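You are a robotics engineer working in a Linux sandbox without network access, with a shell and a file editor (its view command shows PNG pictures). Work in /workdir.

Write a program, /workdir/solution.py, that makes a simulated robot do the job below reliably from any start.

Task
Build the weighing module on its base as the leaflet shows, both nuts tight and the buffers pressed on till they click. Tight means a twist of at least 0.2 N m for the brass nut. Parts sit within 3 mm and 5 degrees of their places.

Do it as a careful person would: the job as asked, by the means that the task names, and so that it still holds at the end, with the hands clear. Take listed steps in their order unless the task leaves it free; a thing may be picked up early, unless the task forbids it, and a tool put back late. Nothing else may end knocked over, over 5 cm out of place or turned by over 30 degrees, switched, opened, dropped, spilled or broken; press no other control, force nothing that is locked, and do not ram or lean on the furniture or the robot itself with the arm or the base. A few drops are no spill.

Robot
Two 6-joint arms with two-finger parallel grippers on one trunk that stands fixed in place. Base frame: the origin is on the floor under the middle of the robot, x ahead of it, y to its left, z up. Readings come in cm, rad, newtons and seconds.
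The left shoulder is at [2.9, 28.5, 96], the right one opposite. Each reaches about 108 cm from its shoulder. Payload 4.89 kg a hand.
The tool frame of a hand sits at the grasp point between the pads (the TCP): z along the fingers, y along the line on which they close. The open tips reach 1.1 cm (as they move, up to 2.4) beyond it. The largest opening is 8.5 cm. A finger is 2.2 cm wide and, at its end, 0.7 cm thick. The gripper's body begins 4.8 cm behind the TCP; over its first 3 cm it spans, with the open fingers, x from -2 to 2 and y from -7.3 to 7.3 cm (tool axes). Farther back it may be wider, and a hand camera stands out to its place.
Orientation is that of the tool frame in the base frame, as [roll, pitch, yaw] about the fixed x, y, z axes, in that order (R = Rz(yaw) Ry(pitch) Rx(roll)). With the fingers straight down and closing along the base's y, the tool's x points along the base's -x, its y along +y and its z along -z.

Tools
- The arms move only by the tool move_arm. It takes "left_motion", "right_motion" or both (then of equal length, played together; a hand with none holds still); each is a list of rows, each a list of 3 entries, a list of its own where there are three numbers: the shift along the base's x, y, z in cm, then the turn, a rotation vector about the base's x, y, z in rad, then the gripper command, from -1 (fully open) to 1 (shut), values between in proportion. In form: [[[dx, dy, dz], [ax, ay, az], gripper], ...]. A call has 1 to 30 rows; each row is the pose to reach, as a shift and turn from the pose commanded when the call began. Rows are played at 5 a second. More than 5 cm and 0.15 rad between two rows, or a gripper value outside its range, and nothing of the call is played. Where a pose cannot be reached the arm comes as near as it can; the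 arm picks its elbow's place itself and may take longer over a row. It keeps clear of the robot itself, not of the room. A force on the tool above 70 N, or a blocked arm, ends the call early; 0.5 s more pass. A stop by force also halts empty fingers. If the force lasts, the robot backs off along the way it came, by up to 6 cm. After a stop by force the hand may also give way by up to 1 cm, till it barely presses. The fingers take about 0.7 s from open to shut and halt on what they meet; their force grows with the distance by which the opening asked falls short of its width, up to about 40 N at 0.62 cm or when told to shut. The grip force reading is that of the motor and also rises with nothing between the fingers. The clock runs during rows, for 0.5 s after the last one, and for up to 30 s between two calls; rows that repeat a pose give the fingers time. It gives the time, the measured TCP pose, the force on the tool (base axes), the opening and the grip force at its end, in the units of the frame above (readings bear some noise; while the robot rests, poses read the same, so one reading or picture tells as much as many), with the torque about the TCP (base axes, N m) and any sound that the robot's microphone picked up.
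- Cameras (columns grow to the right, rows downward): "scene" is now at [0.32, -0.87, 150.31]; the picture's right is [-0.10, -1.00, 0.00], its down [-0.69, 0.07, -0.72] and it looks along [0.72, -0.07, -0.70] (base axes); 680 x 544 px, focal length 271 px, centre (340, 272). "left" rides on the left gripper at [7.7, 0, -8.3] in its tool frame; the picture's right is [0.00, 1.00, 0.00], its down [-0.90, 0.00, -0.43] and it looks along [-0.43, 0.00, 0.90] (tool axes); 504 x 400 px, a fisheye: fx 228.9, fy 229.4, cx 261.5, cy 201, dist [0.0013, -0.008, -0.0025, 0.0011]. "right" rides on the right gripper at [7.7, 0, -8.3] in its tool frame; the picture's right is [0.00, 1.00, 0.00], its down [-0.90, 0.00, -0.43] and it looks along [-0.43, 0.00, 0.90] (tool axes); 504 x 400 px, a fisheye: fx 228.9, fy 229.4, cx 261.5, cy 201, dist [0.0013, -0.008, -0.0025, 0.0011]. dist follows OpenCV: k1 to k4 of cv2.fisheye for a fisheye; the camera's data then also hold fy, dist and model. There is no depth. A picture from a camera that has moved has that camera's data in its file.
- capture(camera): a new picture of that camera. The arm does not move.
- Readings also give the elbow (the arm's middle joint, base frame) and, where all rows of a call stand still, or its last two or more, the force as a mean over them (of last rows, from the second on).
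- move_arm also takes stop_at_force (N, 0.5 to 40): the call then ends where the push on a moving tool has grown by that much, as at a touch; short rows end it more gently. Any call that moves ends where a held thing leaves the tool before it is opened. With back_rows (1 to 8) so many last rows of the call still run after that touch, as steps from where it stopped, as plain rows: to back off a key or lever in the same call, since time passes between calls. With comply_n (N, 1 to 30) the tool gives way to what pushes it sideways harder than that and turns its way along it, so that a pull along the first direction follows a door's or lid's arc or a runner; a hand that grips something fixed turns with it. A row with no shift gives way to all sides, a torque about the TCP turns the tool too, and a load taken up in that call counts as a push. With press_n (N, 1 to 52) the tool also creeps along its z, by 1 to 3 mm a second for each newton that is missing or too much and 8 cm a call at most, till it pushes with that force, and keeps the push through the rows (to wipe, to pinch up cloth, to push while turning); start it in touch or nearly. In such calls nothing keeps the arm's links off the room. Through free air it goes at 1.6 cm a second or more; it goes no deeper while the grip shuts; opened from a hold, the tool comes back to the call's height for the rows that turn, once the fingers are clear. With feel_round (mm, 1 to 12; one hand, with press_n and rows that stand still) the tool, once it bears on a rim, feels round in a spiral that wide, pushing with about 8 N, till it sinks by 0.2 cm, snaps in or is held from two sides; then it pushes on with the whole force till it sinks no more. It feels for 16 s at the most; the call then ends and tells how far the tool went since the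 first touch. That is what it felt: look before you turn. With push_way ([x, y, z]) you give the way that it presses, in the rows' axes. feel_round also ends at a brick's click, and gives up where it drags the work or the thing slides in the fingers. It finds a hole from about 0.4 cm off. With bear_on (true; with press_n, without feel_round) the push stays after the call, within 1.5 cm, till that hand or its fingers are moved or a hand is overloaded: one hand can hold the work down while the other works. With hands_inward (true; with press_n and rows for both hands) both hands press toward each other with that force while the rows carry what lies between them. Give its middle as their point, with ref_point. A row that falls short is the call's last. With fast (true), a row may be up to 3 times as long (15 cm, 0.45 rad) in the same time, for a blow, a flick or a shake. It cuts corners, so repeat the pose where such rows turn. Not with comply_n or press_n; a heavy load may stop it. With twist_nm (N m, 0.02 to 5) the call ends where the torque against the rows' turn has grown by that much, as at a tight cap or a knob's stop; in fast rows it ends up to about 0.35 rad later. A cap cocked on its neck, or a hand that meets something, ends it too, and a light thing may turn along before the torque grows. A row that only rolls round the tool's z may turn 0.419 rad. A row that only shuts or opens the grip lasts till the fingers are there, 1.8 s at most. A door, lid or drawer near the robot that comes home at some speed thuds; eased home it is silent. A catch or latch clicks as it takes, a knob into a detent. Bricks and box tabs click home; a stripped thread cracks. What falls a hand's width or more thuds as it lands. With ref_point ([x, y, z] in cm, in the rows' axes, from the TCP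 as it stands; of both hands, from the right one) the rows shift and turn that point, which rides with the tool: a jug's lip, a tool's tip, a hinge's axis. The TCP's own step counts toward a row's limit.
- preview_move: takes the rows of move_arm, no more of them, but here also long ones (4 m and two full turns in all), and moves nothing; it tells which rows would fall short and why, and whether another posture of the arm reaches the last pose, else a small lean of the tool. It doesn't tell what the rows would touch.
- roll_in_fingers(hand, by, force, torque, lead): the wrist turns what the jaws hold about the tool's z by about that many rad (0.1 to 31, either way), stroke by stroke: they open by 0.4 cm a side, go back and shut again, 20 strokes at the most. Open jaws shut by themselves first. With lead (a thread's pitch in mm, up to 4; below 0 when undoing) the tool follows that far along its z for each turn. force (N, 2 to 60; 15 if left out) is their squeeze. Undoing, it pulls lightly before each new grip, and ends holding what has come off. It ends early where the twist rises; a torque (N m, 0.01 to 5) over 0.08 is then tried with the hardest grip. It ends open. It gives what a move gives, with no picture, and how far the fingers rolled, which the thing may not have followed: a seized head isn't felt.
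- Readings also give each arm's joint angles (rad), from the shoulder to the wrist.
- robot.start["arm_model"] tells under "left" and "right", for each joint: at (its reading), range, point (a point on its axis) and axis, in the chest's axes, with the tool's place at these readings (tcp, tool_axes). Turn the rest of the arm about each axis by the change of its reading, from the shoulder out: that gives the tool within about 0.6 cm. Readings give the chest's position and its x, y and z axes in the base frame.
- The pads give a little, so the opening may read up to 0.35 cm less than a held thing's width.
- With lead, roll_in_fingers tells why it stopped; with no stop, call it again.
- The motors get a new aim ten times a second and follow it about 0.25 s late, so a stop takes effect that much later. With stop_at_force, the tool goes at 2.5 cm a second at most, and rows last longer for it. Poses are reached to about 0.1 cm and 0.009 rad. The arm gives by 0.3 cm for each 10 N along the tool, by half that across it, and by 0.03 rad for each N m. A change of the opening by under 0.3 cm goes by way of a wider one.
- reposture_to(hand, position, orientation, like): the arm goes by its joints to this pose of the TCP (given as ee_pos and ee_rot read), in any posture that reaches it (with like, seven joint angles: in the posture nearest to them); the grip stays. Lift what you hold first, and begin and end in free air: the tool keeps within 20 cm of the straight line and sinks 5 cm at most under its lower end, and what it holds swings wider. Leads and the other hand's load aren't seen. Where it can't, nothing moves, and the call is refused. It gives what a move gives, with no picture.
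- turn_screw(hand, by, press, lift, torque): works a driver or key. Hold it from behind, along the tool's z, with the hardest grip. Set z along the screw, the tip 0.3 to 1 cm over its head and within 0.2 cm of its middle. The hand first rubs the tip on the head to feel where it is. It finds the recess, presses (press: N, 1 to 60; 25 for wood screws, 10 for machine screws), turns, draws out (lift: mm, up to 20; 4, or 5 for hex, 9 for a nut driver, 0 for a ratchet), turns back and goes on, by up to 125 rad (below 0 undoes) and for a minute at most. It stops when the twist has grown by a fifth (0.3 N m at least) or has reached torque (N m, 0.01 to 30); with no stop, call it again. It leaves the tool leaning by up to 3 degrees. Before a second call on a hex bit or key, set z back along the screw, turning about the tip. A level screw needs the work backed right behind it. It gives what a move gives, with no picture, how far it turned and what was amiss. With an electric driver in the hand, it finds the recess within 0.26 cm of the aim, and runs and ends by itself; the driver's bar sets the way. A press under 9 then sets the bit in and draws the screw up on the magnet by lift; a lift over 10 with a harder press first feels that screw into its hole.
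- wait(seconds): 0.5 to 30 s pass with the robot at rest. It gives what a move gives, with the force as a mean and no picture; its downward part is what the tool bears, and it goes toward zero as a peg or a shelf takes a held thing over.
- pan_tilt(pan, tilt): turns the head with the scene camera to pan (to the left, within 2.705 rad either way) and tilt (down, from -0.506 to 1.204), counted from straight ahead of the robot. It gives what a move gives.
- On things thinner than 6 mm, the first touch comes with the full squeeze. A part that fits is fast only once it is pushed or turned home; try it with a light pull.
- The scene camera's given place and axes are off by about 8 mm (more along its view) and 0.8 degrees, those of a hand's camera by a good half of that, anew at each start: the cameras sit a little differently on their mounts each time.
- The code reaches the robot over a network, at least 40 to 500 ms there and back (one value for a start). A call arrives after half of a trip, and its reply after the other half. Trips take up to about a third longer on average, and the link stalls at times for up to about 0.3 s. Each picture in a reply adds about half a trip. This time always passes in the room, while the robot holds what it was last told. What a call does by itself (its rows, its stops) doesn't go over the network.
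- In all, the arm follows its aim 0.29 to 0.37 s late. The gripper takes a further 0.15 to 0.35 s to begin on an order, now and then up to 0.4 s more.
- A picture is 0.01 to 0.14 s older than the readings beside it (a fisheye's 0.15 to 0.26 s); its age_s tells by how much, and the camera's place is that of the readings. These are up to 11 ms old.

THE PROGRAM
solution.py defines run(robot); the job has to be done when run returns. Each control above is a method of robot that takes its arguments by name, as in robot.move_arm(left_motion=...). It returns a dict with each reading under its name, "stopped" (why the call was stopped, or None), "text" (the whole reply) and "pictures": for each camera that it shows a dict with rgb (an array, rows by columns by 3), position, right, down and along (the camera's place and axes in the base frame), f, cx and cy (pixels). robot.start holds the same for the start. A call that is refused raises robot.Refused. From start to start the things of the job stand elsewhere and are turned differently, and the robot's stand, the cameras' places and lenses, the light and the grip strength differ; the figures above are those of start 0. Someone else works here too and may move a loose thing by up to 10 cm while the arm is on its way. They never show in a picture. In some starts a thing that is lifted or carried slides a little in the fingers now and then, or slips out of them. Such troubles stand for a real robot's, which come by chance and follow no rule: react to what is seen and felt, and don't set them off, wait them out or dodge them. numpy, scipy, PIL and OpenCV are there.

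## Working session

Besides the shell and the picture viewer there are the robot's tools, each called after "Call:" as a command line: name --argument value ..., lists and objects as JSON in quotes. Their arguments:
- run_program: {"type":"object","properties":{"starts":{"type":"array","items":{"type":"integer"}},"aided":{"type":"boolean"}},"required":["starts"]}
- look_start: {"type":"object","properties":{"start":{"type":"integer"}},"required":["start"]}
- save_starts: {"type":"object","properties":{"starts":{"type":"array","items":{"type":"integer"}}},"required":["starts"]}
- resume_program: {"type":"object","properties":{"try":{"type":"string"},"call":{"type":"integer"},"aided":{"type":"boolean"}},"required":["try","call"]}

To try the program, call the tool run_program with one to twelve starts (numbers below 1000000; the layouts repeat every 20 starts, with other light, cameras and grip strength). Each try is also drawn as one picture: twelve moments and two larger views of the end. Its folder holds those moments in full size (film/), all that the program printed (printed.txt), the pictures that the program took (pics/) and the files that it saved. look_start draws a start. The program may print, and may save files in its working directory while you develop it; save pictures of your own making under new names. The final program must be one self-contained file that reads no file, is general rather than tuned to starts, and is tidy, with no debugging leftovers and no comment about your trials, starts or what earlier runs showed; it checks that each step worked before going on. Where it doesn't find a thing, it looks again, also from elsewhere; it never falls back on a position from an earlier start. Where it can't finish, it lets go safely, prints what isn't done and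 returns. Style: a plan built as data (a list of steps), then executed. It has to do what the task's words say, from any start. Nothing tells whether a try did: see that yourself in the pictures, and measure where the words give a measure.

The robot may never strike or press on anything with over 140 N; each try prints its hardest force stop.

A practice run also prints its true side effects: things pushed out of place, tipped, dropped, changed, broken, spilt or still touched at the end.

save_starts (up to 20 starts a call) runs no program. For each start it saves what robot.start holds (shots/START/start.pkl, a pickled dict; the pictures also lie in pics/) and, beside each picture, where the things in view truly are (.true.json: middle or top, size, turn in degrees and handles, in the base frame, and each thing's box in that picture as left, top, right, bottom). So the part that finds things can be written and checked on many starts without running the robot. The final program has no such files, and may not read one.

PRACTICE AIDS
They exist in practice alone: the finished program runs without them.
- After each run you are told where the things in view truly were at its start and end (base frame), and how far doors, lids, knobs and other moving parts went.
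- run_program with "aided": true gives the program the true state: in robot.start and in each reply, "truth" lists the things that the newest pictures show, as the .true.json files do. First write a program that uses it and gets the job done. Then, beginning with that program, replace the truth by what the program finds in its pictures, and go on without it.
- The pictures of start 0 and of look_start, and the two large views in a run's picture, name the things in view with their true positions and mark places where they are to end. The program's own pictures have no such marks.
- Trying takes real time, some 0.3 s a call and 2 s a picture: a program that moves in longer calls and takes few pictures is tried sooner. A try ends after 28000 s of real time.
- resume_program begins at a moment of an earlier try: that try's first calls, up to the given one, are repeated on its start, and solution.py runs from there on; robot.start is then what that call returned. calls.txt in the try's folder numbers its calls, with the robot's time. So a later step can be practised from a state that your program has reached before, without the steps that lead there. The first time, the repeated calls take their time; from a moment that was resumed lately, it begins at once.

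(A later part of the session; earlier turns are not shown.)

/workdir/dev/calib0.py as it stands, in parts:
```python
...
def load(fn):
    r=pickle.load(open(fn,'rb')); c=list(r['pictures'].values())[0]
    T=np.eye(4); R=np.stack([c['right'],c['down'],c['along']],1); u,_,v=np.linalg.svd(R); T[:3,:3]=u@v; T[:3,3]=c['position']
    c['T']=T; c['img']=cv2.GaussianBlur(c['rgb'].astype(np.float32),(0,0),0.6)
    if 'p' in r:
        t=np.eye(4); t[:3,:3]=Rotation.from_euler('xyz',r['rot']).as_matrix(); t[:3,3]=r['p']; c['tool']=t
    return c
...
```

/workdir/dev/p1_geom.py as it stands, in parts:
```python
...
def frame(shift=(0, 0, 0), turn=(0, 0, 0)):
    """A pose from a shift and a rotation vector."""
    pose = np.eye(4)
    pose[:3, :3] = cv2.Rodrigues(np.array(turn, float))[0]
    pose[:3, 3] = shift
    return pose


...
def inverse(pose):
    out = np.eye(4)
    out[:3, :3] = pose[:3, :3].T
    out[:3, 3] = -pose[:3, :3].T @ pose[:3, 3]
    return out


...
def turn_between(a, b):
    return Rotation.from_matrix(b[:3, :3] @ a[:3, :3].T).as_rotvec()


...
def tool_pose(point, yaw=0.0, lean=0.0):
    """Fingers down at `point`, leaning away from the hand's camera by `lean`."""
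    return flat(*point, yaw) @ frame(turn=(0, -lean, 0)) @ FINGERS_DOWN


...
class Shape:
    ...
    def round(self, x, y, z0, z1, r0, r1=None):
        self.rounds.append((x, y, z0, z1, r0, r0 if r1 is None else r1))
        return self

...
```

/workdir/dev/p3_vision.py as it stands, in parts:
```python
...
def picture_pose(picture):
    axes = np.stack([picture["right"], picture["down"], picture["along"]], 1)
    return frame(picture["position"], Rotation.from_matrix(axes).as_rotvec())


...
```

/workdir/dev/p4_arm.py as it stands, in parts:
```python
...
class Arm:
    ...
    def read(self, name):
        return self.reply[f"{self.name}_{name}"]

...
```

```bash
cd /workdir/dev && cat > t3.py <<'E'
exec(open('/workdir/dev/lib.py').read())
import re
CAM=np.array([7.7,0,-8.3])
M=frame((7.68,0,-8.32)); M[:3,:3]=Rotation.from_matrix([[0,-0.9028,-0.4300],[1,0,0],[0,-0.4300,0.9028]]).as_matrix()
V=[('cal%d'%k,[82,-11,75],d,y,t) for k,(y,t,d) in enumerate([(0,0,22),(0.8,0,20),(1.57,0,20),(-0.8,0,20),(-1.57,0,20),(-2.3,0,20),(0,0.4,20),(0.6,0.4,22),(-0.8,0.4,20),(0,-0.2,20)])]
V+=[('pins%d'%k,[85.2,-4.5,77],13.5,y,t) for k,(y,t) in enumerate([(0,0.5),(-1.0,0.4),(1.0,0.4),(0,0)])]
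for name,t,dist in [('spacer',[73.4,-0.3,74.5],12.5),('nut',[69.9,-18.9,74.8],12.5),('buf',[65.1,-32.4,75.5],12.5),('pan',[80.4,-41.2,75],15)]:
    V+=[(name+str(k),t,dist+ti*3,y,ti) for k,(y,ti) in enumerate([(0,0),(1.2,0.1),(-1.2,0.1),(0,0.5)])]
A=[];B=[];C=[];Dd=[]
for n,t,d,y,ti in V:
    R=tool_pose((0,0,0),y,ti)[:3,:3]; p=np.array(t)-R@[-0.25,0,0.968]*d-R@CAM
    r=pickle.load(open(f'/workdir/runs/004_start0/{n}.pkl','rb')); T=picture_pose(r['pictures']['right'])@inverse(M)
    A.append(T[:3,3]-p); B.append(np.array(r['p'])-p)
    C.append(turn_between(tool_pose(p,y,ti),T)); Dd.append(turn_between(tool_pose(p,y,ti),frame(turn=Rotation.from_euler('xyz',r['rot']).as_rotvec())))
A=np.array(A);B=np.array(B)
np.set_printoptions(precision=4)
print('cam-cmd',A.mean(0),A.std(0)); print('read-cmd',B.mean(0),B.std(0)); print('read-cam',(B-A).mean(0),(B-A).std(0))
print(np.mean(C,0),np.std(C,0),np.mean(Dd,0),np.std(Dd,0)); print(np.c_[A,B].round(2)[:14])
E
python3 t3.py
```

```text
cam-cmd [ 0.0524 -0.0334  0.0255] [0.03   0.0375 0.0449]
read-cmd [ 0.0147  0.0044 -0.0017] [0.0312 0.0379 0.0465]
read-cam [-0.0377  0.0378 -0.0271] [0.0166 0.016  0.0184]
[ 0.0011 -0.0026 -0.0002] [0.002  0.0019 0.0023] [-0.0002 -0.0005 -0.0002] [0.002  0.002  0.0024]
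[[ 0.02  0.01  0.1   0.01  0.05  0.1 ]
 [ 0.11 -0.03  0.1   0.04  0.01  0.06]
 [ 0.11 -0.03  0.01  0.05  0.01 -0.03]
 [ 0.05 -0.03 -0.    0.01 -0.01 -0.02]
 [ 0.08 -0.03  0.04  0.03  0.02  0.03]
 [ 0.04 -0.02 -0.02 -0.02  0.   -0.01]
 [ 0.08  0.06  0.07  0.03  0.06  0.01]
 [ 0.05 -0.02  0.01  0.01  0.   -0.01]
 [ 0.02 -0.04  0.02 -0.    0.01 -0.01]
 [ 0.04 -0.    0.04  0.04  0.04  0.03]
 [ 0.08 -0.02  0.07  0.05  0.01  0.01]
 [ 0.03 -0.07 -0.03 -0.01 -0.03 -0.04]
 [ 0.05 -0.01  0.1   0.02  0.    0.05]
 [ 0.05 -0.06  0.07  0.02 -0.03  0.04]]
```

```bash
cd /workdir; ls -la . dev; wc -l dev/*.py
```

```text
.:
total 44
drwxr-xr-x  8 agent agent 4096 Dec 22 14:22 .
drwxr-xr-x 22 root  root  4096 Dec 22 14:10 ..
drwxr-xr-x  2 agent agent 4096 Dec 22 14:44 dev
drwxr-xr-x  2 agent agent 4096 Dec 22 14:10 pics
drwxr-xr-x  5 agent agent 4096 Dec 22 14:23 runs
drwxr-xr-x 22 agent agent 4096 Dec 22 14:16 shots
-rw-r--r--  1 agent agent 3885 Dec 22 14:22 solution.py
drwxr-xr-x  3 agent agent 4096 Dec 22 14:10 start0
-rw-r--r--  1 agent agent  691 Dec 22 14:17 tools_list.py
drwxr-xr-x  2 agent agent 4096 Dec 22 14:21 v

dev:
total 104
drwxr-xr-x 2 agent agent  4096 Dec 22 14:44 .
drwxr-xr-x 8 agent agent  4096 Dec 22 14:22 ..
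-rw-r--r-- 1 agent agent   791 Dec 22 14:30 c1.py
-rw-r--r-- 1 agent agent  1592 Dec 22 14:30 c2.py
-rw-r--r-- 1 agent agent  2753 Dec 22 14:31 c3.py
-rw-r--r-- 1 agent agent  2477 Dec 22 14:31 c4.py
-rw-r--r-- 1 agent agent  3637 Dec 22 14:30 calib0.py
-rw-r--r-- 1 agent agent  1482 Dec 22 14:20 cam.py
-rw-r--r-- 1 agent agent  1444 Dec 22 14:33 col.py
-rw-r--r-- 1 agent agent  1250 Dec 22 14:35 lib.py
-rw-r--r-- 1 agent agent  1507 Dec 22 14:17 motion0.py
-rw-r--r-- 1 agent agent  6416 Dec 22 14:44 p1_geom.py
-rw-r--r-- 1 agent agent  4602 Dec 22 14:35 p2_parts.py
-rw-r--r-- 1 agent agent 15185 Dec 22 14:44 p3_vision.py
-rw-r--r-- 1 agent agent  4715 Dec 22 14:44 p4_arm.py
-rw-r--r-- 1 agent agent  5900 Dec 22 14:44 p5_bench.py
-rw-r--r-- 1 agent agent  1513 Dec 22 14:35 t1.py
-rw-r--r-- 1 agent agent   507 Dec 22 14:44 t2.py
-rw-r--r-- 1 agent agent  1447 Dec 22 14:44 t3.py
   13 dev/c1.py
   25 dev/c2.py
   44 dev/c3.py
   41 dev/c4.py
   65 dev/calib0.py
   32 dev/cam.py
   22 dev/col.py
   18 dev/lib.py
   30 dev/motion0.py
  173 dev/p1_geom.py
  124 dev/p2_parts.py
  304 dev/p3_vision.py
  104 dev/p4_arm.py
  123 dev/p5_bench.py
   26 dev/t1.py
    8 dev/t2.py
   18 dev/t3.py
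 1170 total
```

```bash
cd /workdir/dev; cat p1_geom.py p2_parts.py
```

```text
import functools
import math
from dataclasses import dataclass, field

import cv2
import numpy as np
from scipy.spatial.transform import Rotation

# ----------------------------------------------------------------------------
# Frames (4 x 4 matrices, lengths in cm)
# ----------------------------------------------------------------------------


def frame(shift=(0, 0, 0), turn=(0, 0, 0)):
    """A pose from a shift and a rotation vector."""
    pose = np.eye(4)
    pose[:3, :3] = cv2.Rodrigues(np.array(turn, float))[0]
    pose[:3, 3] = shift
    return pose


def flat(x, y, z, yaw=0.0):
    return frame((x, y, z), (0, 0, yaw))


def inverse(pose):
    out = np.eye(4)
    out[:3, :3] = pose[:3, :3].T
    out[:3, 3] = -pose[:3, :3].T @ pose[:3, 3]
    return out


def apply(pose, points):
    return np.asarray(points, float) @ pose[:3, :3].T + pose[:3, 3]


def shifted(pose, dx=0.0, dy=0.0, dz=0.0):
    return frame((dx, dy, dz)) @ pose


def turn_between(a, b):
    return Rotation.from_matrix(b[:3, :3] @ a[:3, :3].T).as_rotvec()


def yaw_of(pose):
    return math.atan2(pose[1, 0] - pose[0, 1], pose[0, 0] + pose[1, 1])


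def tilt_of(pose):
    return math.acos(np.clip(pose[2, 2], -1, 1))


def wrap(angle, period=2 * math.pi):
    return (angle + period / 2) % period - period / 2


def norm(vector):
    return float(np.linalg.norm(vector))


FINGERS_DOWN = frame(turn=(0, math.pi, 0))


def tool_pose(point, yaw=0.0, lean=0.0):
    """Fingers down at `point`, leaning away from the hand's camera by `lean`."""
    return flat(*point, yaw) @ frame(turn=(0, -lean, 0)) @ FINGERS_DOWN


# ----------------------------------------------------------------------------
# Shapes: solids that hide things, and edges that show in a picture
# ----------------------------------------------------------------------------


class Shape:
    STEP = 0.16

    def __init__(self):
        self.boxes, self.rounds = [], []
        self.points, self.tangents = np.zeros((0, 3)), np.zeros((0, 3))

    def _add(self, points, tangents):
        self.points = np.vstack([self.points, points])
        self.tangents = np.vstack([self.tangents, tangents])
        return self

    def line(self, a, b, step=STEP):
        a, b = np.array(a, float), np.array(b, float)
        length = norm(b - a)
        along = np.linspace(0.15, length - 0.15, max(2, int(length / step))) / length
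        return self._add(a + along[:, None] * (b - a), np.tile((b - a) / length, (len(along), 1)))

    def loop(self, corners, z, step=STEP):
        for a, b in zip(corners, corners[1:] + corners[:1]):
            self.line((*a, z), (*b, z), step)
        return self

    def prism(self, corners, z0, z1, step=STEP):
        for corner in corners:
            self.line((*corner, z0), (*corner, z1), step)
        return self.loop(corners, z0, step).loop(corners, z1, step)

    def circle(self, x, y, z, r):
        a = np.linspace(0, 2 * math.pi, max(20, int(50 * r)), endpoint=False)
        c, s, o = np.cos(a), np.sin(a), np.zeros_like(a)
        return self._add(np.c_[x + r * c, y + r * s, z + o], np.c_[-s, c, o])

    def box(self, x0, x1, y0, y1, z0, z1):
        self.boxes.append((np.array([x0, y0, z0], float), np.array([x1, y1, z1], float)))
        return self

    def round(self, x, y, z0, z1, r0, r1=None):
        self.rounds.append((x, y, z0, z1, r0, r0 if r1 is None else r1))
        return self

    def edges(self, eye):
        """Points and tangents of the fixed edges and of the outlines seen from `eye`."""
        points, tangents = [self.points], [self.tangents]
        for x, y, z0, z1, r0, r1 in self.rounds:
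            away = math.hypot(eye[0] - x, eye[1] - y)
            cosine = (r0 + (r1 - r0) * (eye[2] - z0) / (z1 - z0)) / max(away, 1e-6)
            if abs(cosine) > 0.7 or z1 - z0 < 0.4:
                continue
            along = np.linspace(0.1, 0.9, 10)[:, None]
            for side in (-1, 1):
                a = math.atan2(eye[1] - y, eye[0] - x) + side * math.acos(cosine)
                foot = np.array([x + r0 * math.cos(a), y + r0 * math.sin(a), z0])
                top = np.array([x + r1 * math.cos(a), y + r1 * math.sin(a), z1])
                points.append(foot + along * (top - foot))
                tangents.append(np.tile((top - foot) / norm(top - foot), (len(along), 1)))
        return np.vstack(points), np.vstack(tangents)

    def hides(self, eye, points, grow=-0.02):
        """Which of the points lie behind a solid, seen from `eye`."""
        way = points - eye
        way[np.abs(way) < 1e-9] = 1e-9
        hidden = np.zeros(len(points), bool)
        for low, high in self.boxes:
            a, b = (low - grow - eye) / way, (high + grow - eye) / way
            enter, leave = np.minimum(a, b).max(1), np.maximum(a, b).min(1)
            hidden |= (enter < leave) & (enter < 1) & (leave > 0)
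        for x, y, z0, z1, r0, r1 in self.rounds:
            off = eye[:2] - (x, y)
            square = (way[:, :2] ** 2).sum(1)
            middle = -(way[:, :2] @ off) / square
            spread = middle ** 2 - (off @ off - (min(r0, r1) + grow) ** 2) / square
            half = np.sqrt(np.maximum(spread, 0))
            a, b = (z0 - grow - eye[2]) / way[:, 2], (z1 + grow - eye[2]) / way[:, 2]
            enter = np.maximum(middle - half, np.minimum(a, b))
            leave = np.minimum(middle + half, np.maximum(a, b))
            hidden |= (enter < leave) & (enter < 1) & (leave > 0)
        return hidden

    def shelters(self, points, margin):
        """Which of the points lie in or under a solid, or within `margin` of that."""
        inside = np.zeros(len(points), bool)
        for low, high in self.boxes:
            inside |= (points < high + margin).all(1) & (points[:, :2] > low[:2] - margin).all(1)
        for x, y, _, z1, r0, r1 in self.rounds:
            near = np.hypot(points[:, 0] - x, points[:, 1] - y) < max(r0, r1) + margin
            inside |= near & (points[:, 2] < z1 + margin)
        return inside

    def bounds(self):
        corners = [corner for box in self.boxes for corner in box]
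        for x, y, z0, z1, r0, r1 in self.rounds:
            corners += [(x - max(r0, r1), y - max(r0, r1), z0), (x + max(r0, r1), y + max(r0, r1), z1)]
        return np.min(corners, 0), np.max(corners, 0)


def rectangle(half_x, half_y):
    return [(-half_x, -half_y), (half_x, -half_y), (half_x, half_y), (-half_x, half_y)]


# ----------------------------------------------------------------------------
# The parts. Each has its foot at z = 0 and its length along x.
# ----------------------------------------------------------------------------

PIN, HOLE = 0.3, 0.355
CORNERS = [(x, y) for x in (5.0, -5.0) for y in (4.5, -4.5)]


@dataclass(eq=False)
class Kind:
    name: str
    colour: str
    shape: Shape
    period: float                                # turn about z that changes nothing; 0 if round
    outline: Shape = None                        # the solid that shows in the kind's colour
    falls: list = field(default_factory=list)    # other ways in which it can come to rest

    def __post_init__(self):
        self.outline = self.outline or self.shape
        self.low, self.high = self.shape.bounds()
        self.middle = (self.low + self.high) / 2
        self.radius = norm(self.high[:2])


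def slab(half_x, half_y, z0, z1, step=Shape.STEP):
    return Shape().prism(rectangle(half_x, half_y), z0, z1, step).box(-half_x, half_x, -half_y, half_y, z0, z1)


def base_kind():
    shape = slab(10.5, 6.5, 0.33, 1.3, 0.3)
    shape.round(-7.2, 0, 1.3, 5.5, PIN).round(-5.0, 0, 1.3, 3.8, PIN).round(3.2, 0, 1.3, 2.3, 0.65)
    return Kind("base", "slate", shape, 2 * math.pi, slab(10.5, 6.5, 0.33, 1.3, 0.3))


def spacer_kind():
    shape = slab(2.2, 1.5, 0, 1.0).circle(-1.1, 0, 1.0, HOLE).circle(1.1, 0, 1.0, HOLE)
    return Kind("spacer block", "blue", shape, math.pi)


def cell_kind():
    shape = Shape().loop(rectangle(6.7, 1.5), 2.2).box(-6.7, 6.7, -1.5, 1.5, 0, 2.2)
    shape.circle(-5.3, 0, 2.2, HOLE).circle(-3.1, 0, 2.2, HOLE)
    shape.round(3.1, 0, 2.2, 3.7, PIN).round(5.3, 0, 2.2, 5.1, PIN)
    top = Shape().loop(rectangle(6.7, 1.5), 2.2).box(-6.7, 6.7, -1.5, 1.5, 2.19, 2.2)
    return Kind("load cell", "steel", shape, 2 * math.pi, top)


def nut_kind():
    shape = Shape().round(0, 0, 0.55, 1.6, 1.325).round(0, 0, 0, 0.39, 0.6)
    shape.circle(0, 0, 0.55, 1.325).circle(0, 0, 1.6, 1.325).circle(0, 0, 1.6, 0.32)
    return Kind("brass nut", "brass", shape, 0)


def carrier_kind():
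    half = [(-5.8, -5.4), (-4.2, -5.4), (-4.2, -1.5), (4.2, -1.5), (4.2, -5.4), (5.8, -5.4)]
    corners = half + [(-x, -y) for x, y in half]
    shape, outline = Shape(), Shape()
    for body in (shape, outline):
        body.prism(corners, 0, 1.0, 0.22).box(-5.8, 5.8, -1.5, 1.5, 0, 1.0)
        body.box(-5.8, -4.2, -5.4, 5.4, 0, 1.0).box(4.2, 5.8, -5.4, 5.4, 0, 1.0)
    for x in (-2.2, 0, 2.2):
        shape.circle(x, 0, 1.0, HOLE)
    for x, y in CORNERS:
        shape.round(x, y, 1.0, 1.9, PIN)
    return Kind("pan carrier", "red", shape, math.pi, outline)


def buffer_kind():
    shape = Shape().round(0, 0, 0, 2.1, 0.89).round(0, 0, 2.1, 3.1, 0.54, 0.21)
    shape.circle(0, 0, 0, 0.89).circle(0, 0, 2.1, 0.89).circle(0, 0, 3.1, 0.21)
    return Kind("pan buffer", "black", shape, 0)


def pan_kind():
    shape = Shape().loop(rectangle(7, 6), 2.0, 0.3).loop(rectangle(6.7, 5.7), 2.0, 0.3).box(-7, 7, -6, 6, 0, 0.3)
    for side in (-1, 1):
        shape.box(*sorted((6.7 * side, 7 * side)), -6, 6, 0, 2.0).box(-7, 7, *sorted((5.7 * side, 6 * side)), 0, 2.0)
    for x, y in CORNERS:
        shape.circle(x, y, 0.3, 0.59)
    rim = Shape().loop(rectangle(7, 6), 2.0, 0.3).box(-7, 7, -6, 6, 1.99, 2.0)
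    return Kind("weighing pan", "steel", shape, math.pi, rim)


BASE, SPACER, CELL, NUT = base_kind(), spacer_kind(), cell_kind(), nut_kind()
CARRIER, BUFFER, PAN = carrier_kind(), buffer_kind(), pan_kind()
LOOSE_KINDS = (PAN, CELL, CARRIER, SPACER, NUT, BUFFER)


@dataclass(eq=False)
class Part:
    kind: Kind
    pose: np.ndarray
    score: float = 1.0

    @property
    def centre(self):
        return apply(self.pose, self.kind.middle)


def distance(a, b):
    return math.hypot(a[0] - b[0], a[1] - b[1])


# ----------------------------------------------------------------------------
# The gripper, in the tool frame
# ----------------------------------------------------------------------------

FULL_OPENING = 8.5


def tip_reach(opening):
    """How far the fingertips reach beyond the TCP; they swing on an arc."""
    return 0.95 * math.sqrt(5.7 ** 2 - (opening / 2 - 0.55) ** 2) - 3.01


def finger_shape(opening):
    tip, shape = tip_reach(opening), Shape()
    for side in (-1, 1):
        for half_x, y0, y1, z0, z1 in ((1.1, 0, 0.75, 3.75, 0), (0.8, 0.7, 1.5, 4, 0.8), (1.9, 0.2, 2.6, 7, 3.2)):
            span = sorted((side * (opening / 2 + y0), side * (opening / 2 + y1)))
            shape.box(-half_x, half_x, *span, tip - z0, tip - z1)
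    return shape
```

```bash
cd /workdir/dev; cat p3_vision.py
```

```text
# ----------------------------------------------------------------------------
# Pictures
# ----------------------------------------------------------------------------


def ramp(value, low, high):
    return np.clip((value - low) / (high - low), 0, 1)


def sample(image, pixels, mode=cv2.INTER_LINEAR):
    pixels = pixels.astype(np.float32)
    if pixels.ndim == 2:
        return sample(image, pixels[:, None], mode)[:, 0]
    return cv2.remap(image, pixels[..., 0], pixels[..., 1], mode, borderMode=cv2.BORDER_REPLICATE)


def picture_pose(picture):
    axes = np.stack([picture["right"], picture["down"], picture["along"]], 1)
    return frame(picture["position"], Rotation.from_matrix(axes).as_rotvec())


class Camera:
    """A hand's camera: its given mount, the correction of that mount, and the bench's hue in it."""

    def __init__(self, picture, tool):
        self.mount = inverse(tool) @ picture_pose(picture)
        self.correction = np.eye(4)
        self.hue = None


class View:
    """A fisheye picture, its colours divided by that of the bench."""

    LAST_CLEAR_ROW = 288

    def __init__(self, picture, camera, opening, bench_points):
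        self.lens, self.camera, self.fingers = picture, camera, finger_shape(opening)
        self.given = picture_pose(picture)
        self.tool = self.given @ inverse(camera.mount)
        rgb = cv2.GaussianBlur(np.asarray(picture["rgb"], np.float32), (0, 0), 0.6)
        self.image = rgb / self._bench_colour(rgb, bench_points)
        logs = np.log(cv2.GaussianBlur(self.image, (0, 0), 0.6) + 0.05)
        self.redness, self.blueness = logs[..., 0] - logs[..., 1], logs[..., 2] - logs[..., 1]
        self.lightness = logs.mean(2)
        self.maps = {}

    def _bench_colour(self, rgb, bench_points):
        colours = sample(rgb, self.pixels(bench_points[self.shows(bench_points)].reshape(-1, 3))) + 1
        hues = np.log(colours[:, [0, 2]] / colours[:, 1:2])
        hue = np.median(hues, 0) if self.camera.hue is None else self.camera.hue
        alike = np.ones(len(hues), bool)
        for width in (0.09, 0.06, 0.04):
            near = np.linalg.norm(hues - hue, axis=1) < width
            if near.sum() >= 10:
                alike, hue = near, np.median(hues[near], 0)
        self.camera.hue = hue
        return (np.median(colours[alike, 1]) * np.exp([hue[0], 0, hue[1]])).astype(np.float32)

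    @property
    def pose(self):
        return self.given @ self.camera.correction

    def project(self, points):
        """Pixels of points that are given in the camera's frame."""
        x, y, z = points[..., 0], points[..., 1], points[..., 2]
        off_axis = np.hypot(x, y) + 1e-9
        angle = np.arctan2(off_axis, z)
        k, a2 = self.lens["dist"], angle * angle
        scale = angle * (1 + a2 * (k[0] + a2 * (k[1] + a2 * (k[2] + a2 * k[3])))) / off_axis
        return np.stack([self.lens["cx"] + self.lens["f"] * scale * x, self.lens["cy"] + self.lens["fy"] * scale * y], -1)

    def pixels(self, points):
        return self.project(apply(inverse(self.pose), points))

    def shows(self, points, others=()):
        """Which points are in the picture and behind neither the fingers nor the other parts."""
        u, v = self.pixels(points).T
        clear = (v > 5) & (v < self.LAST_CLEAR_ROW) & (np.hypot(u - self.lens["cx"], v - self.lens["cy"]) < 232)
        for shape, pose, grow in [(self.fingers, self.tool, 0.12)] + [(p.kind.shape, p.pose, -0.02) for p in others]:
            into = inverse(pose)
            clear &= ~shape.hides(apply(into, self.pose[:3, 3]), apply(into, points), grow)
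        return clear

    def tint(self, colour):
        """For each pixel, from 0 to 1, how much it is of that colour."""
        if colour not in self.maps:
            red, blue, light = self.redness, self.blueness, self.lightness
            pale = (1 - ramp(np.abs(red - blue), 0.3, 0.55)) * (1 - ramp(red - 0.1, 0.25, 0.5))
            self.maps[colour] = {
                "bench": lambda: (1 - ramp(np.hypot(red, blue), 0.05, 0.1)) * ramp(light, -0.9, -0.65),
                "blue": lambda: ramp(blue - red, 0.3, 0.7),
                "red": lambda: ramp(red + 0.5 * blue, 0.3, 0.7) * ramp(red - blue, 0.2, 0.4),
                "brass": lambda: ramp(0.3 * red - blue, 0.15, 0.6) * (1 - ramp(red + 0.7 * blue, 0.2, 0.5)),
                "black": lambda: ramp(-light, 0.6, 1.1) * pale,
                "steel": lambda: ramp(red + 0.3 * blue, 0.03, 0.1) * pale * ramp(light, -1.15, -0.85),
                "slate": lambda: ramp(blue, 0.04, 0.13) * ramp(-light, 0.1, 0.35) * pale,
            }[colour]().astype(np.float32)
        return self.maps[colour]


# ----------------------------------------------------------------------------
# Fitting a part's edges to pictures
# ----------------------------------------------------------------------------


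@dataclass
class Edges:
    """Edge points of a part as one picture would show them."""
    points: np.ndarray
    pixels: np.ndarray
    normals: np.ndarray     # across the edge in the picture; outward on the outline
    outer: np.ndarray
    share: float            # of the part's edge points, those that nothing else hides


def expected_edges(view, shape, pose, others):
    to_camera = inverse(view.pose) @ pose
    eye = inverse(to_camera)[:3, 3]
    points, tangents = shape.edges(eye)
    front = ~shape.hides(eye, points)
    points, tangents = points[front], tangents[front]
    shown = view.shows(apply(pose, points), others)
    points, tangents = points[shown], tangents[shown]
    side = np.cross(points - eye, tangents)
    side *= 0.04 / (np.linalg.norm(side, axis=1, keepdims=True) + 1e-9)
    this, that = (shape.hides(eye, eye + 3 * (points + way - eye), 0) for way in (side, -side))
    side[this] *= -1
    pixels = view.project(apply(to_camera, points))
    along = view.project(apply(to_camera, points + 0.05 * tangents)) - pixels
    normals = along[:, ::-1] * (-1, 1) / (np.linalg.norm(along, axis=1, keepdims=True) + 1e-9)
    normals[((view.project(apply(to_camera, points + side)) - pixels) * normals).sum(1) < 0] *= -1
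    return Edges(points, pixels, normals, this != that, shown.mean() if len(shown) else 0.0)


def find_steps(image, edges, reach, falling):
    """Across each edge point: where the picture changes most within `reach` pixels, and how strongly."""
    steps = np.arange(-reach - 1, reach + 1.01, 0.5)
    line = edges.pixels[:, None] + steps[None, :, None] * edges.normals[:, None]
    beside = (edges.normals[:, ::-1] * (-1, 1))[:, None]
    profile = sum(sample(image, line + k * beside, cv2.INTER_CUBIC) for k in (-0.8, 0, 0.8)) / 3
    change = profile[:, :-2] - profile[:, 2:]
    if not falling:
        change = np.linalg.norm(change, axis=2) / np.sqrt(profile[:, 1:-1].mean(2) + 0.1)
    before, here, after = change[:, :-2], change[:, 1:-1], change[:, 2:]
    steps = steps[2:-2]
    peaks = np.where((here >= before) & (here >= after), here, 0) * np.exp(-0.5 * (steps / reach) ** 2)
    rows, best = np.arange(len(peaks)), peaks.argmax(1)
    before, here, after = before[rows, best], here[rows, best], after[rows, best]
    offset = steps[best] + 0.25 * (before - after) / np.minimum(before - 2 * here + after, -1e-6)
    return offset, np.where(peaks[rows, best] > 0, here, 0)


def crowded(edges):
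    """Inner edge points that run too close beside another edge to be told from it."""
    apart = edges.pixels[None] - edges.pixels[:, None]
    across = np.abs((apart * edges.normals[:, None]).sum(2))
    close = (across > 0.7) & (across < 2.6) & (np.linalg.norm(apart, axis=2) < 4)
    return (close & (np.abs(edges.normals @ edges.normals.T) > 0.95)).any(1) & ~edges.outer


def match_edges(view, kind, pose, others, reach, by_colour):
    """The part's edge points, where the picture has them, their normals and their weights."""
    edges = expected_edges(view, kind.outline if by_colour or kind is BASE else kind.shape, pose, others)
    if len(edges.points) < 4:
        return np.zeros((0, 3)), np.zeros((0, 2)), np.zeros((0, 2)), np.zeros(0)
    offset, strength = find_steps(view.tint(kind.colour) if by_colour else view.image, edges, reach, by_colour)
    weight = ramp(strength, 0.05, 0.2) if by_colour else ramp(strength, 0.025, 0.1)
    use = edges.outer if by_colour or kind in (BASE, BUFFER) else ~crowded(edges)
    found = edges.pixels + offset[:, None] * edges.normals
    return edges.points[use], found[use], edges.normals[use], weight[use]


COARSE = ((9, True), (6, True), (3.5, True), (2, False), (1.5, False))
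FINE = ((3, True), (2, False), (1.5, False), (1.5, False))


def fit(views, kind, arrange, spread, stages, others=()):
    """Parameters x, within about `spread` of zero, for which the kind's edges match the views.

    arrange(x) gives the part's pose; it may also adjust the cameras.
    """
    x, prior = np.zeros(len(spread)), np.diag(1 / np.square(spread))
    for reach, by_colour in stages:
        pose = arrange(x)
        matches = [match_edges(view, kind, pose, others, reach, by_colour) for view in views]
        weight = np.concatenate([match[3] for match in matches])

        def misfit(x):
            pose = arrange(x)
            return np.concatenate([((view.project(apply(inverse(view.pose) @ pose, points)) - found) * normals).sum(1)
                                   for view, (points, found, normals, _) in zip(views, matches)])

        error = misfit(x)
        slope = np.stack([(misfit(x + 1e-5 * unit) - error) / 1e-5 for unit in np.eye(len(x))], 1)
        step = np.zeros(len(x))
        for width in (1.0, 0.5, 0.3, 0.3):
            trust = (weight / (1 + ((error + slope @ step) / (width * reach)) ** 2))[:, None] * slope
            step = -np.linalg.solve(trust.T @ slope + prior, trust.T @ error + prior @ x)
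        x = x + step
    return arrange(x)


def agreement(view, kind, pose, others=()):
    """From 0 to 1, how well the picture bears out the part at that pose; and the share of it in sight."""
    edges = expected_edges(view, kind.outline, pose, others)
    if edges.outer.sum() < 8:
        return 0.0, 0.0
    pixels, normals = edges.pixels[edges.outer], edges.normals[edges.outer]
    tint = view.tint(kind.colour)
    colour = np.clip(sample(tint, pixels - 2.2 * normals) - 0.7 * sample(tint, pixels + 2.2 * normals), 0, 1).mean()
    points, found, _, weight = match_edges(view, kind, pose, others, 2.5, False)
    off = np.linalg.norm(found - view.pixels(apply(pose, points)), axis=1)
    edge = (weight * np.exp(-0.5 * (off / 0.9) ** 2)).sum() / max(len(off), 1)
    return math.sqrt(colour * edge), edges.share


def bench_around(view, kind, pose, others):
    """The share of bare bench just outside the part's outline."""
    edges = expected_edges(view, kind.shape if kind is not BASE else kind.outline, pose, others)
    scale = view.lens["f"] / norm(pose[:3, 3] - view.pose[:3, 3])
    around = (edges.pixels + (2 + 0.5 * scale) * edges.normals)[edges.outer]
    return float(sample(view.tint("bench"), around).mean()) if len(around) else 0.0


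def fit_standing(views, kind, pose, others=(), stages=COARSE, slide=1.0):
    """The pose of a part that may have slid and turned on what it stands on."""
    pivot = frame(apply(pose, kind.middle))
    upright_round = kind.period == 0 and abs(pose[2, 2]) > 0.99
    spread = (slide, slide, 1e-6 if upright_round else 0.2 * slide)
    return fit(views, kind, lambda x: pivot @ flat(x[0], x[1], 0, x[2]) @ inverse(pivot) @ pose, spread, stages, others)


# ----------------------------------------------------------------------------
# Finding parts on the bench
# ----------------------------------------------------------------------------

GRID = 0.2


def grid_points(x0, x1, y0, y1, z, step):
    x, y = np.meshgrid(np.arange(x0, x1 + 1e-6, step), np.arange(y0, y1 + 1e-6, step), indexing="ij")
    return np.stack([x, y, np.full_like(x, z)], -1)


def footprint_kernel(kind, rest, yaw):
    """Positive over what the part covers from above, negative on a ring round that."""
    half = GRID * math.ceil((norm(kind.high - kind.low) / 2 + 1.0) / GRID)
    points = grid_points(-half, half, -half, half, -1, GRID)
    into = inverse(flat(0, 0, 0, yaw) @ rest)
    inside = kind.outline.hides(apply(into, (0, 0, 1e4)), apply(into, points.reshape(-1, 3)), 0).reshape(points.shape[:2])
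    ring = (cv2.distanceTransform(np.uint8(~inside), cv2.DIST_L2, 3) * GRID < 1.0) & ~inside
    return (inside / inside.sum() - 0.8 * ring / ring.sum()).astype(np.float32)


def candidates(view, kind, rest, bench, region, others):
    """Poses at which the picture, laid onto the bench, has a patch of the kind's colour and form."""
    height = apply(rest, np.mean(kind.outline.bounds(), 0))[2]
    points = grid_points(*region, bench + height, GRID)
    shown = view.shows(points.reshape(-1, 3), others).reshape(points.shape[:2])
    tint = sample(view.tint(kind.colour), view.pixels(points)) * shown.astype(np.float32)
    if tint.max() < 0.5:
        return []
    round_ = kind.period == 0 and abs(rest[2, 2]) > 0.99
    yaws = [0.0] if round_ else np.arange(0, math.pi, math.pi / 18)
    scores = np.stack([cv2.filter2D(tint, -1, footprint_kernel(kind, rest, yaw), borderType=cv2.BORDER_CONSTANT) for yaw in yaws])
    best, found = scores.max(0), []
    while best.max() > 0.35 and len(found) < 8:
        i, j = np.unravel_index(best.argmax(), best.shape)
        found.append(flat(*points[i, j, :2], bench, yaws[scores[:, i, j].argmax()]) @ rest)
        best[np.linalg.norm(points[..., :2] - points[i, j, :2], axis=2) < max(kind.radius, 1.6)] = 0
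    return found


def ends_match(view, kind, pose, others):
    """How much of the load cell's holes and pins the picture has where this pose puts them."""
    points, found, _, weight = match_edges(view, kind, pose, others, 2, False)
    inner = (np.abs(points[:, 1]) < 1) & (np.abs(points[:, 0]) < 6.2)
    off = np.linalg.norm(found - view.pixels(apply(pose, points)), axis=1)
    return (weight * np.exp(-0.5 * off ** 2))[inner].sum() / max(inner.sum(), 1)


def detect(view, kind, bench, region, others=()):
    """The parts of a kind that the picture shows in a region (x0, x1, y0, y1) of the bench."""
    parts = []
    for rest in [np.eye(4)] + kind.falls:
        for pose in candidates(view, kind, rest, bench, region, others):
            ways = [pose, pose @ flat(0, 0, 0, math.pi)] if kind is CELL else [pose]
            ways = [fit_standing([view], kind, way, others) for way in ways]
            pose = max(ways, key=lambda way: ends_match(view, kind, way, others)) if kind is CELL else ways[0]
            score, share = agreement(view, kind, pose, others)
            if score > 0.45 and share > 0.6 and bench_around(view, kind, pose, others) > 0.5:
                parts.append(Part(kind, pose, score))
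    return best_apart(parts)


def best_apart(parts):
    """Of parts that would fill the same place, the best seen."""
    kept = []
    for part in sorted(parts, key=lambda part: -part.score):
        if all(distance(part.centre, other.centre) > 1.1 * part.kind.high[1] + 0.5 for other in kept):
            kept.append(part)
    return kept
```

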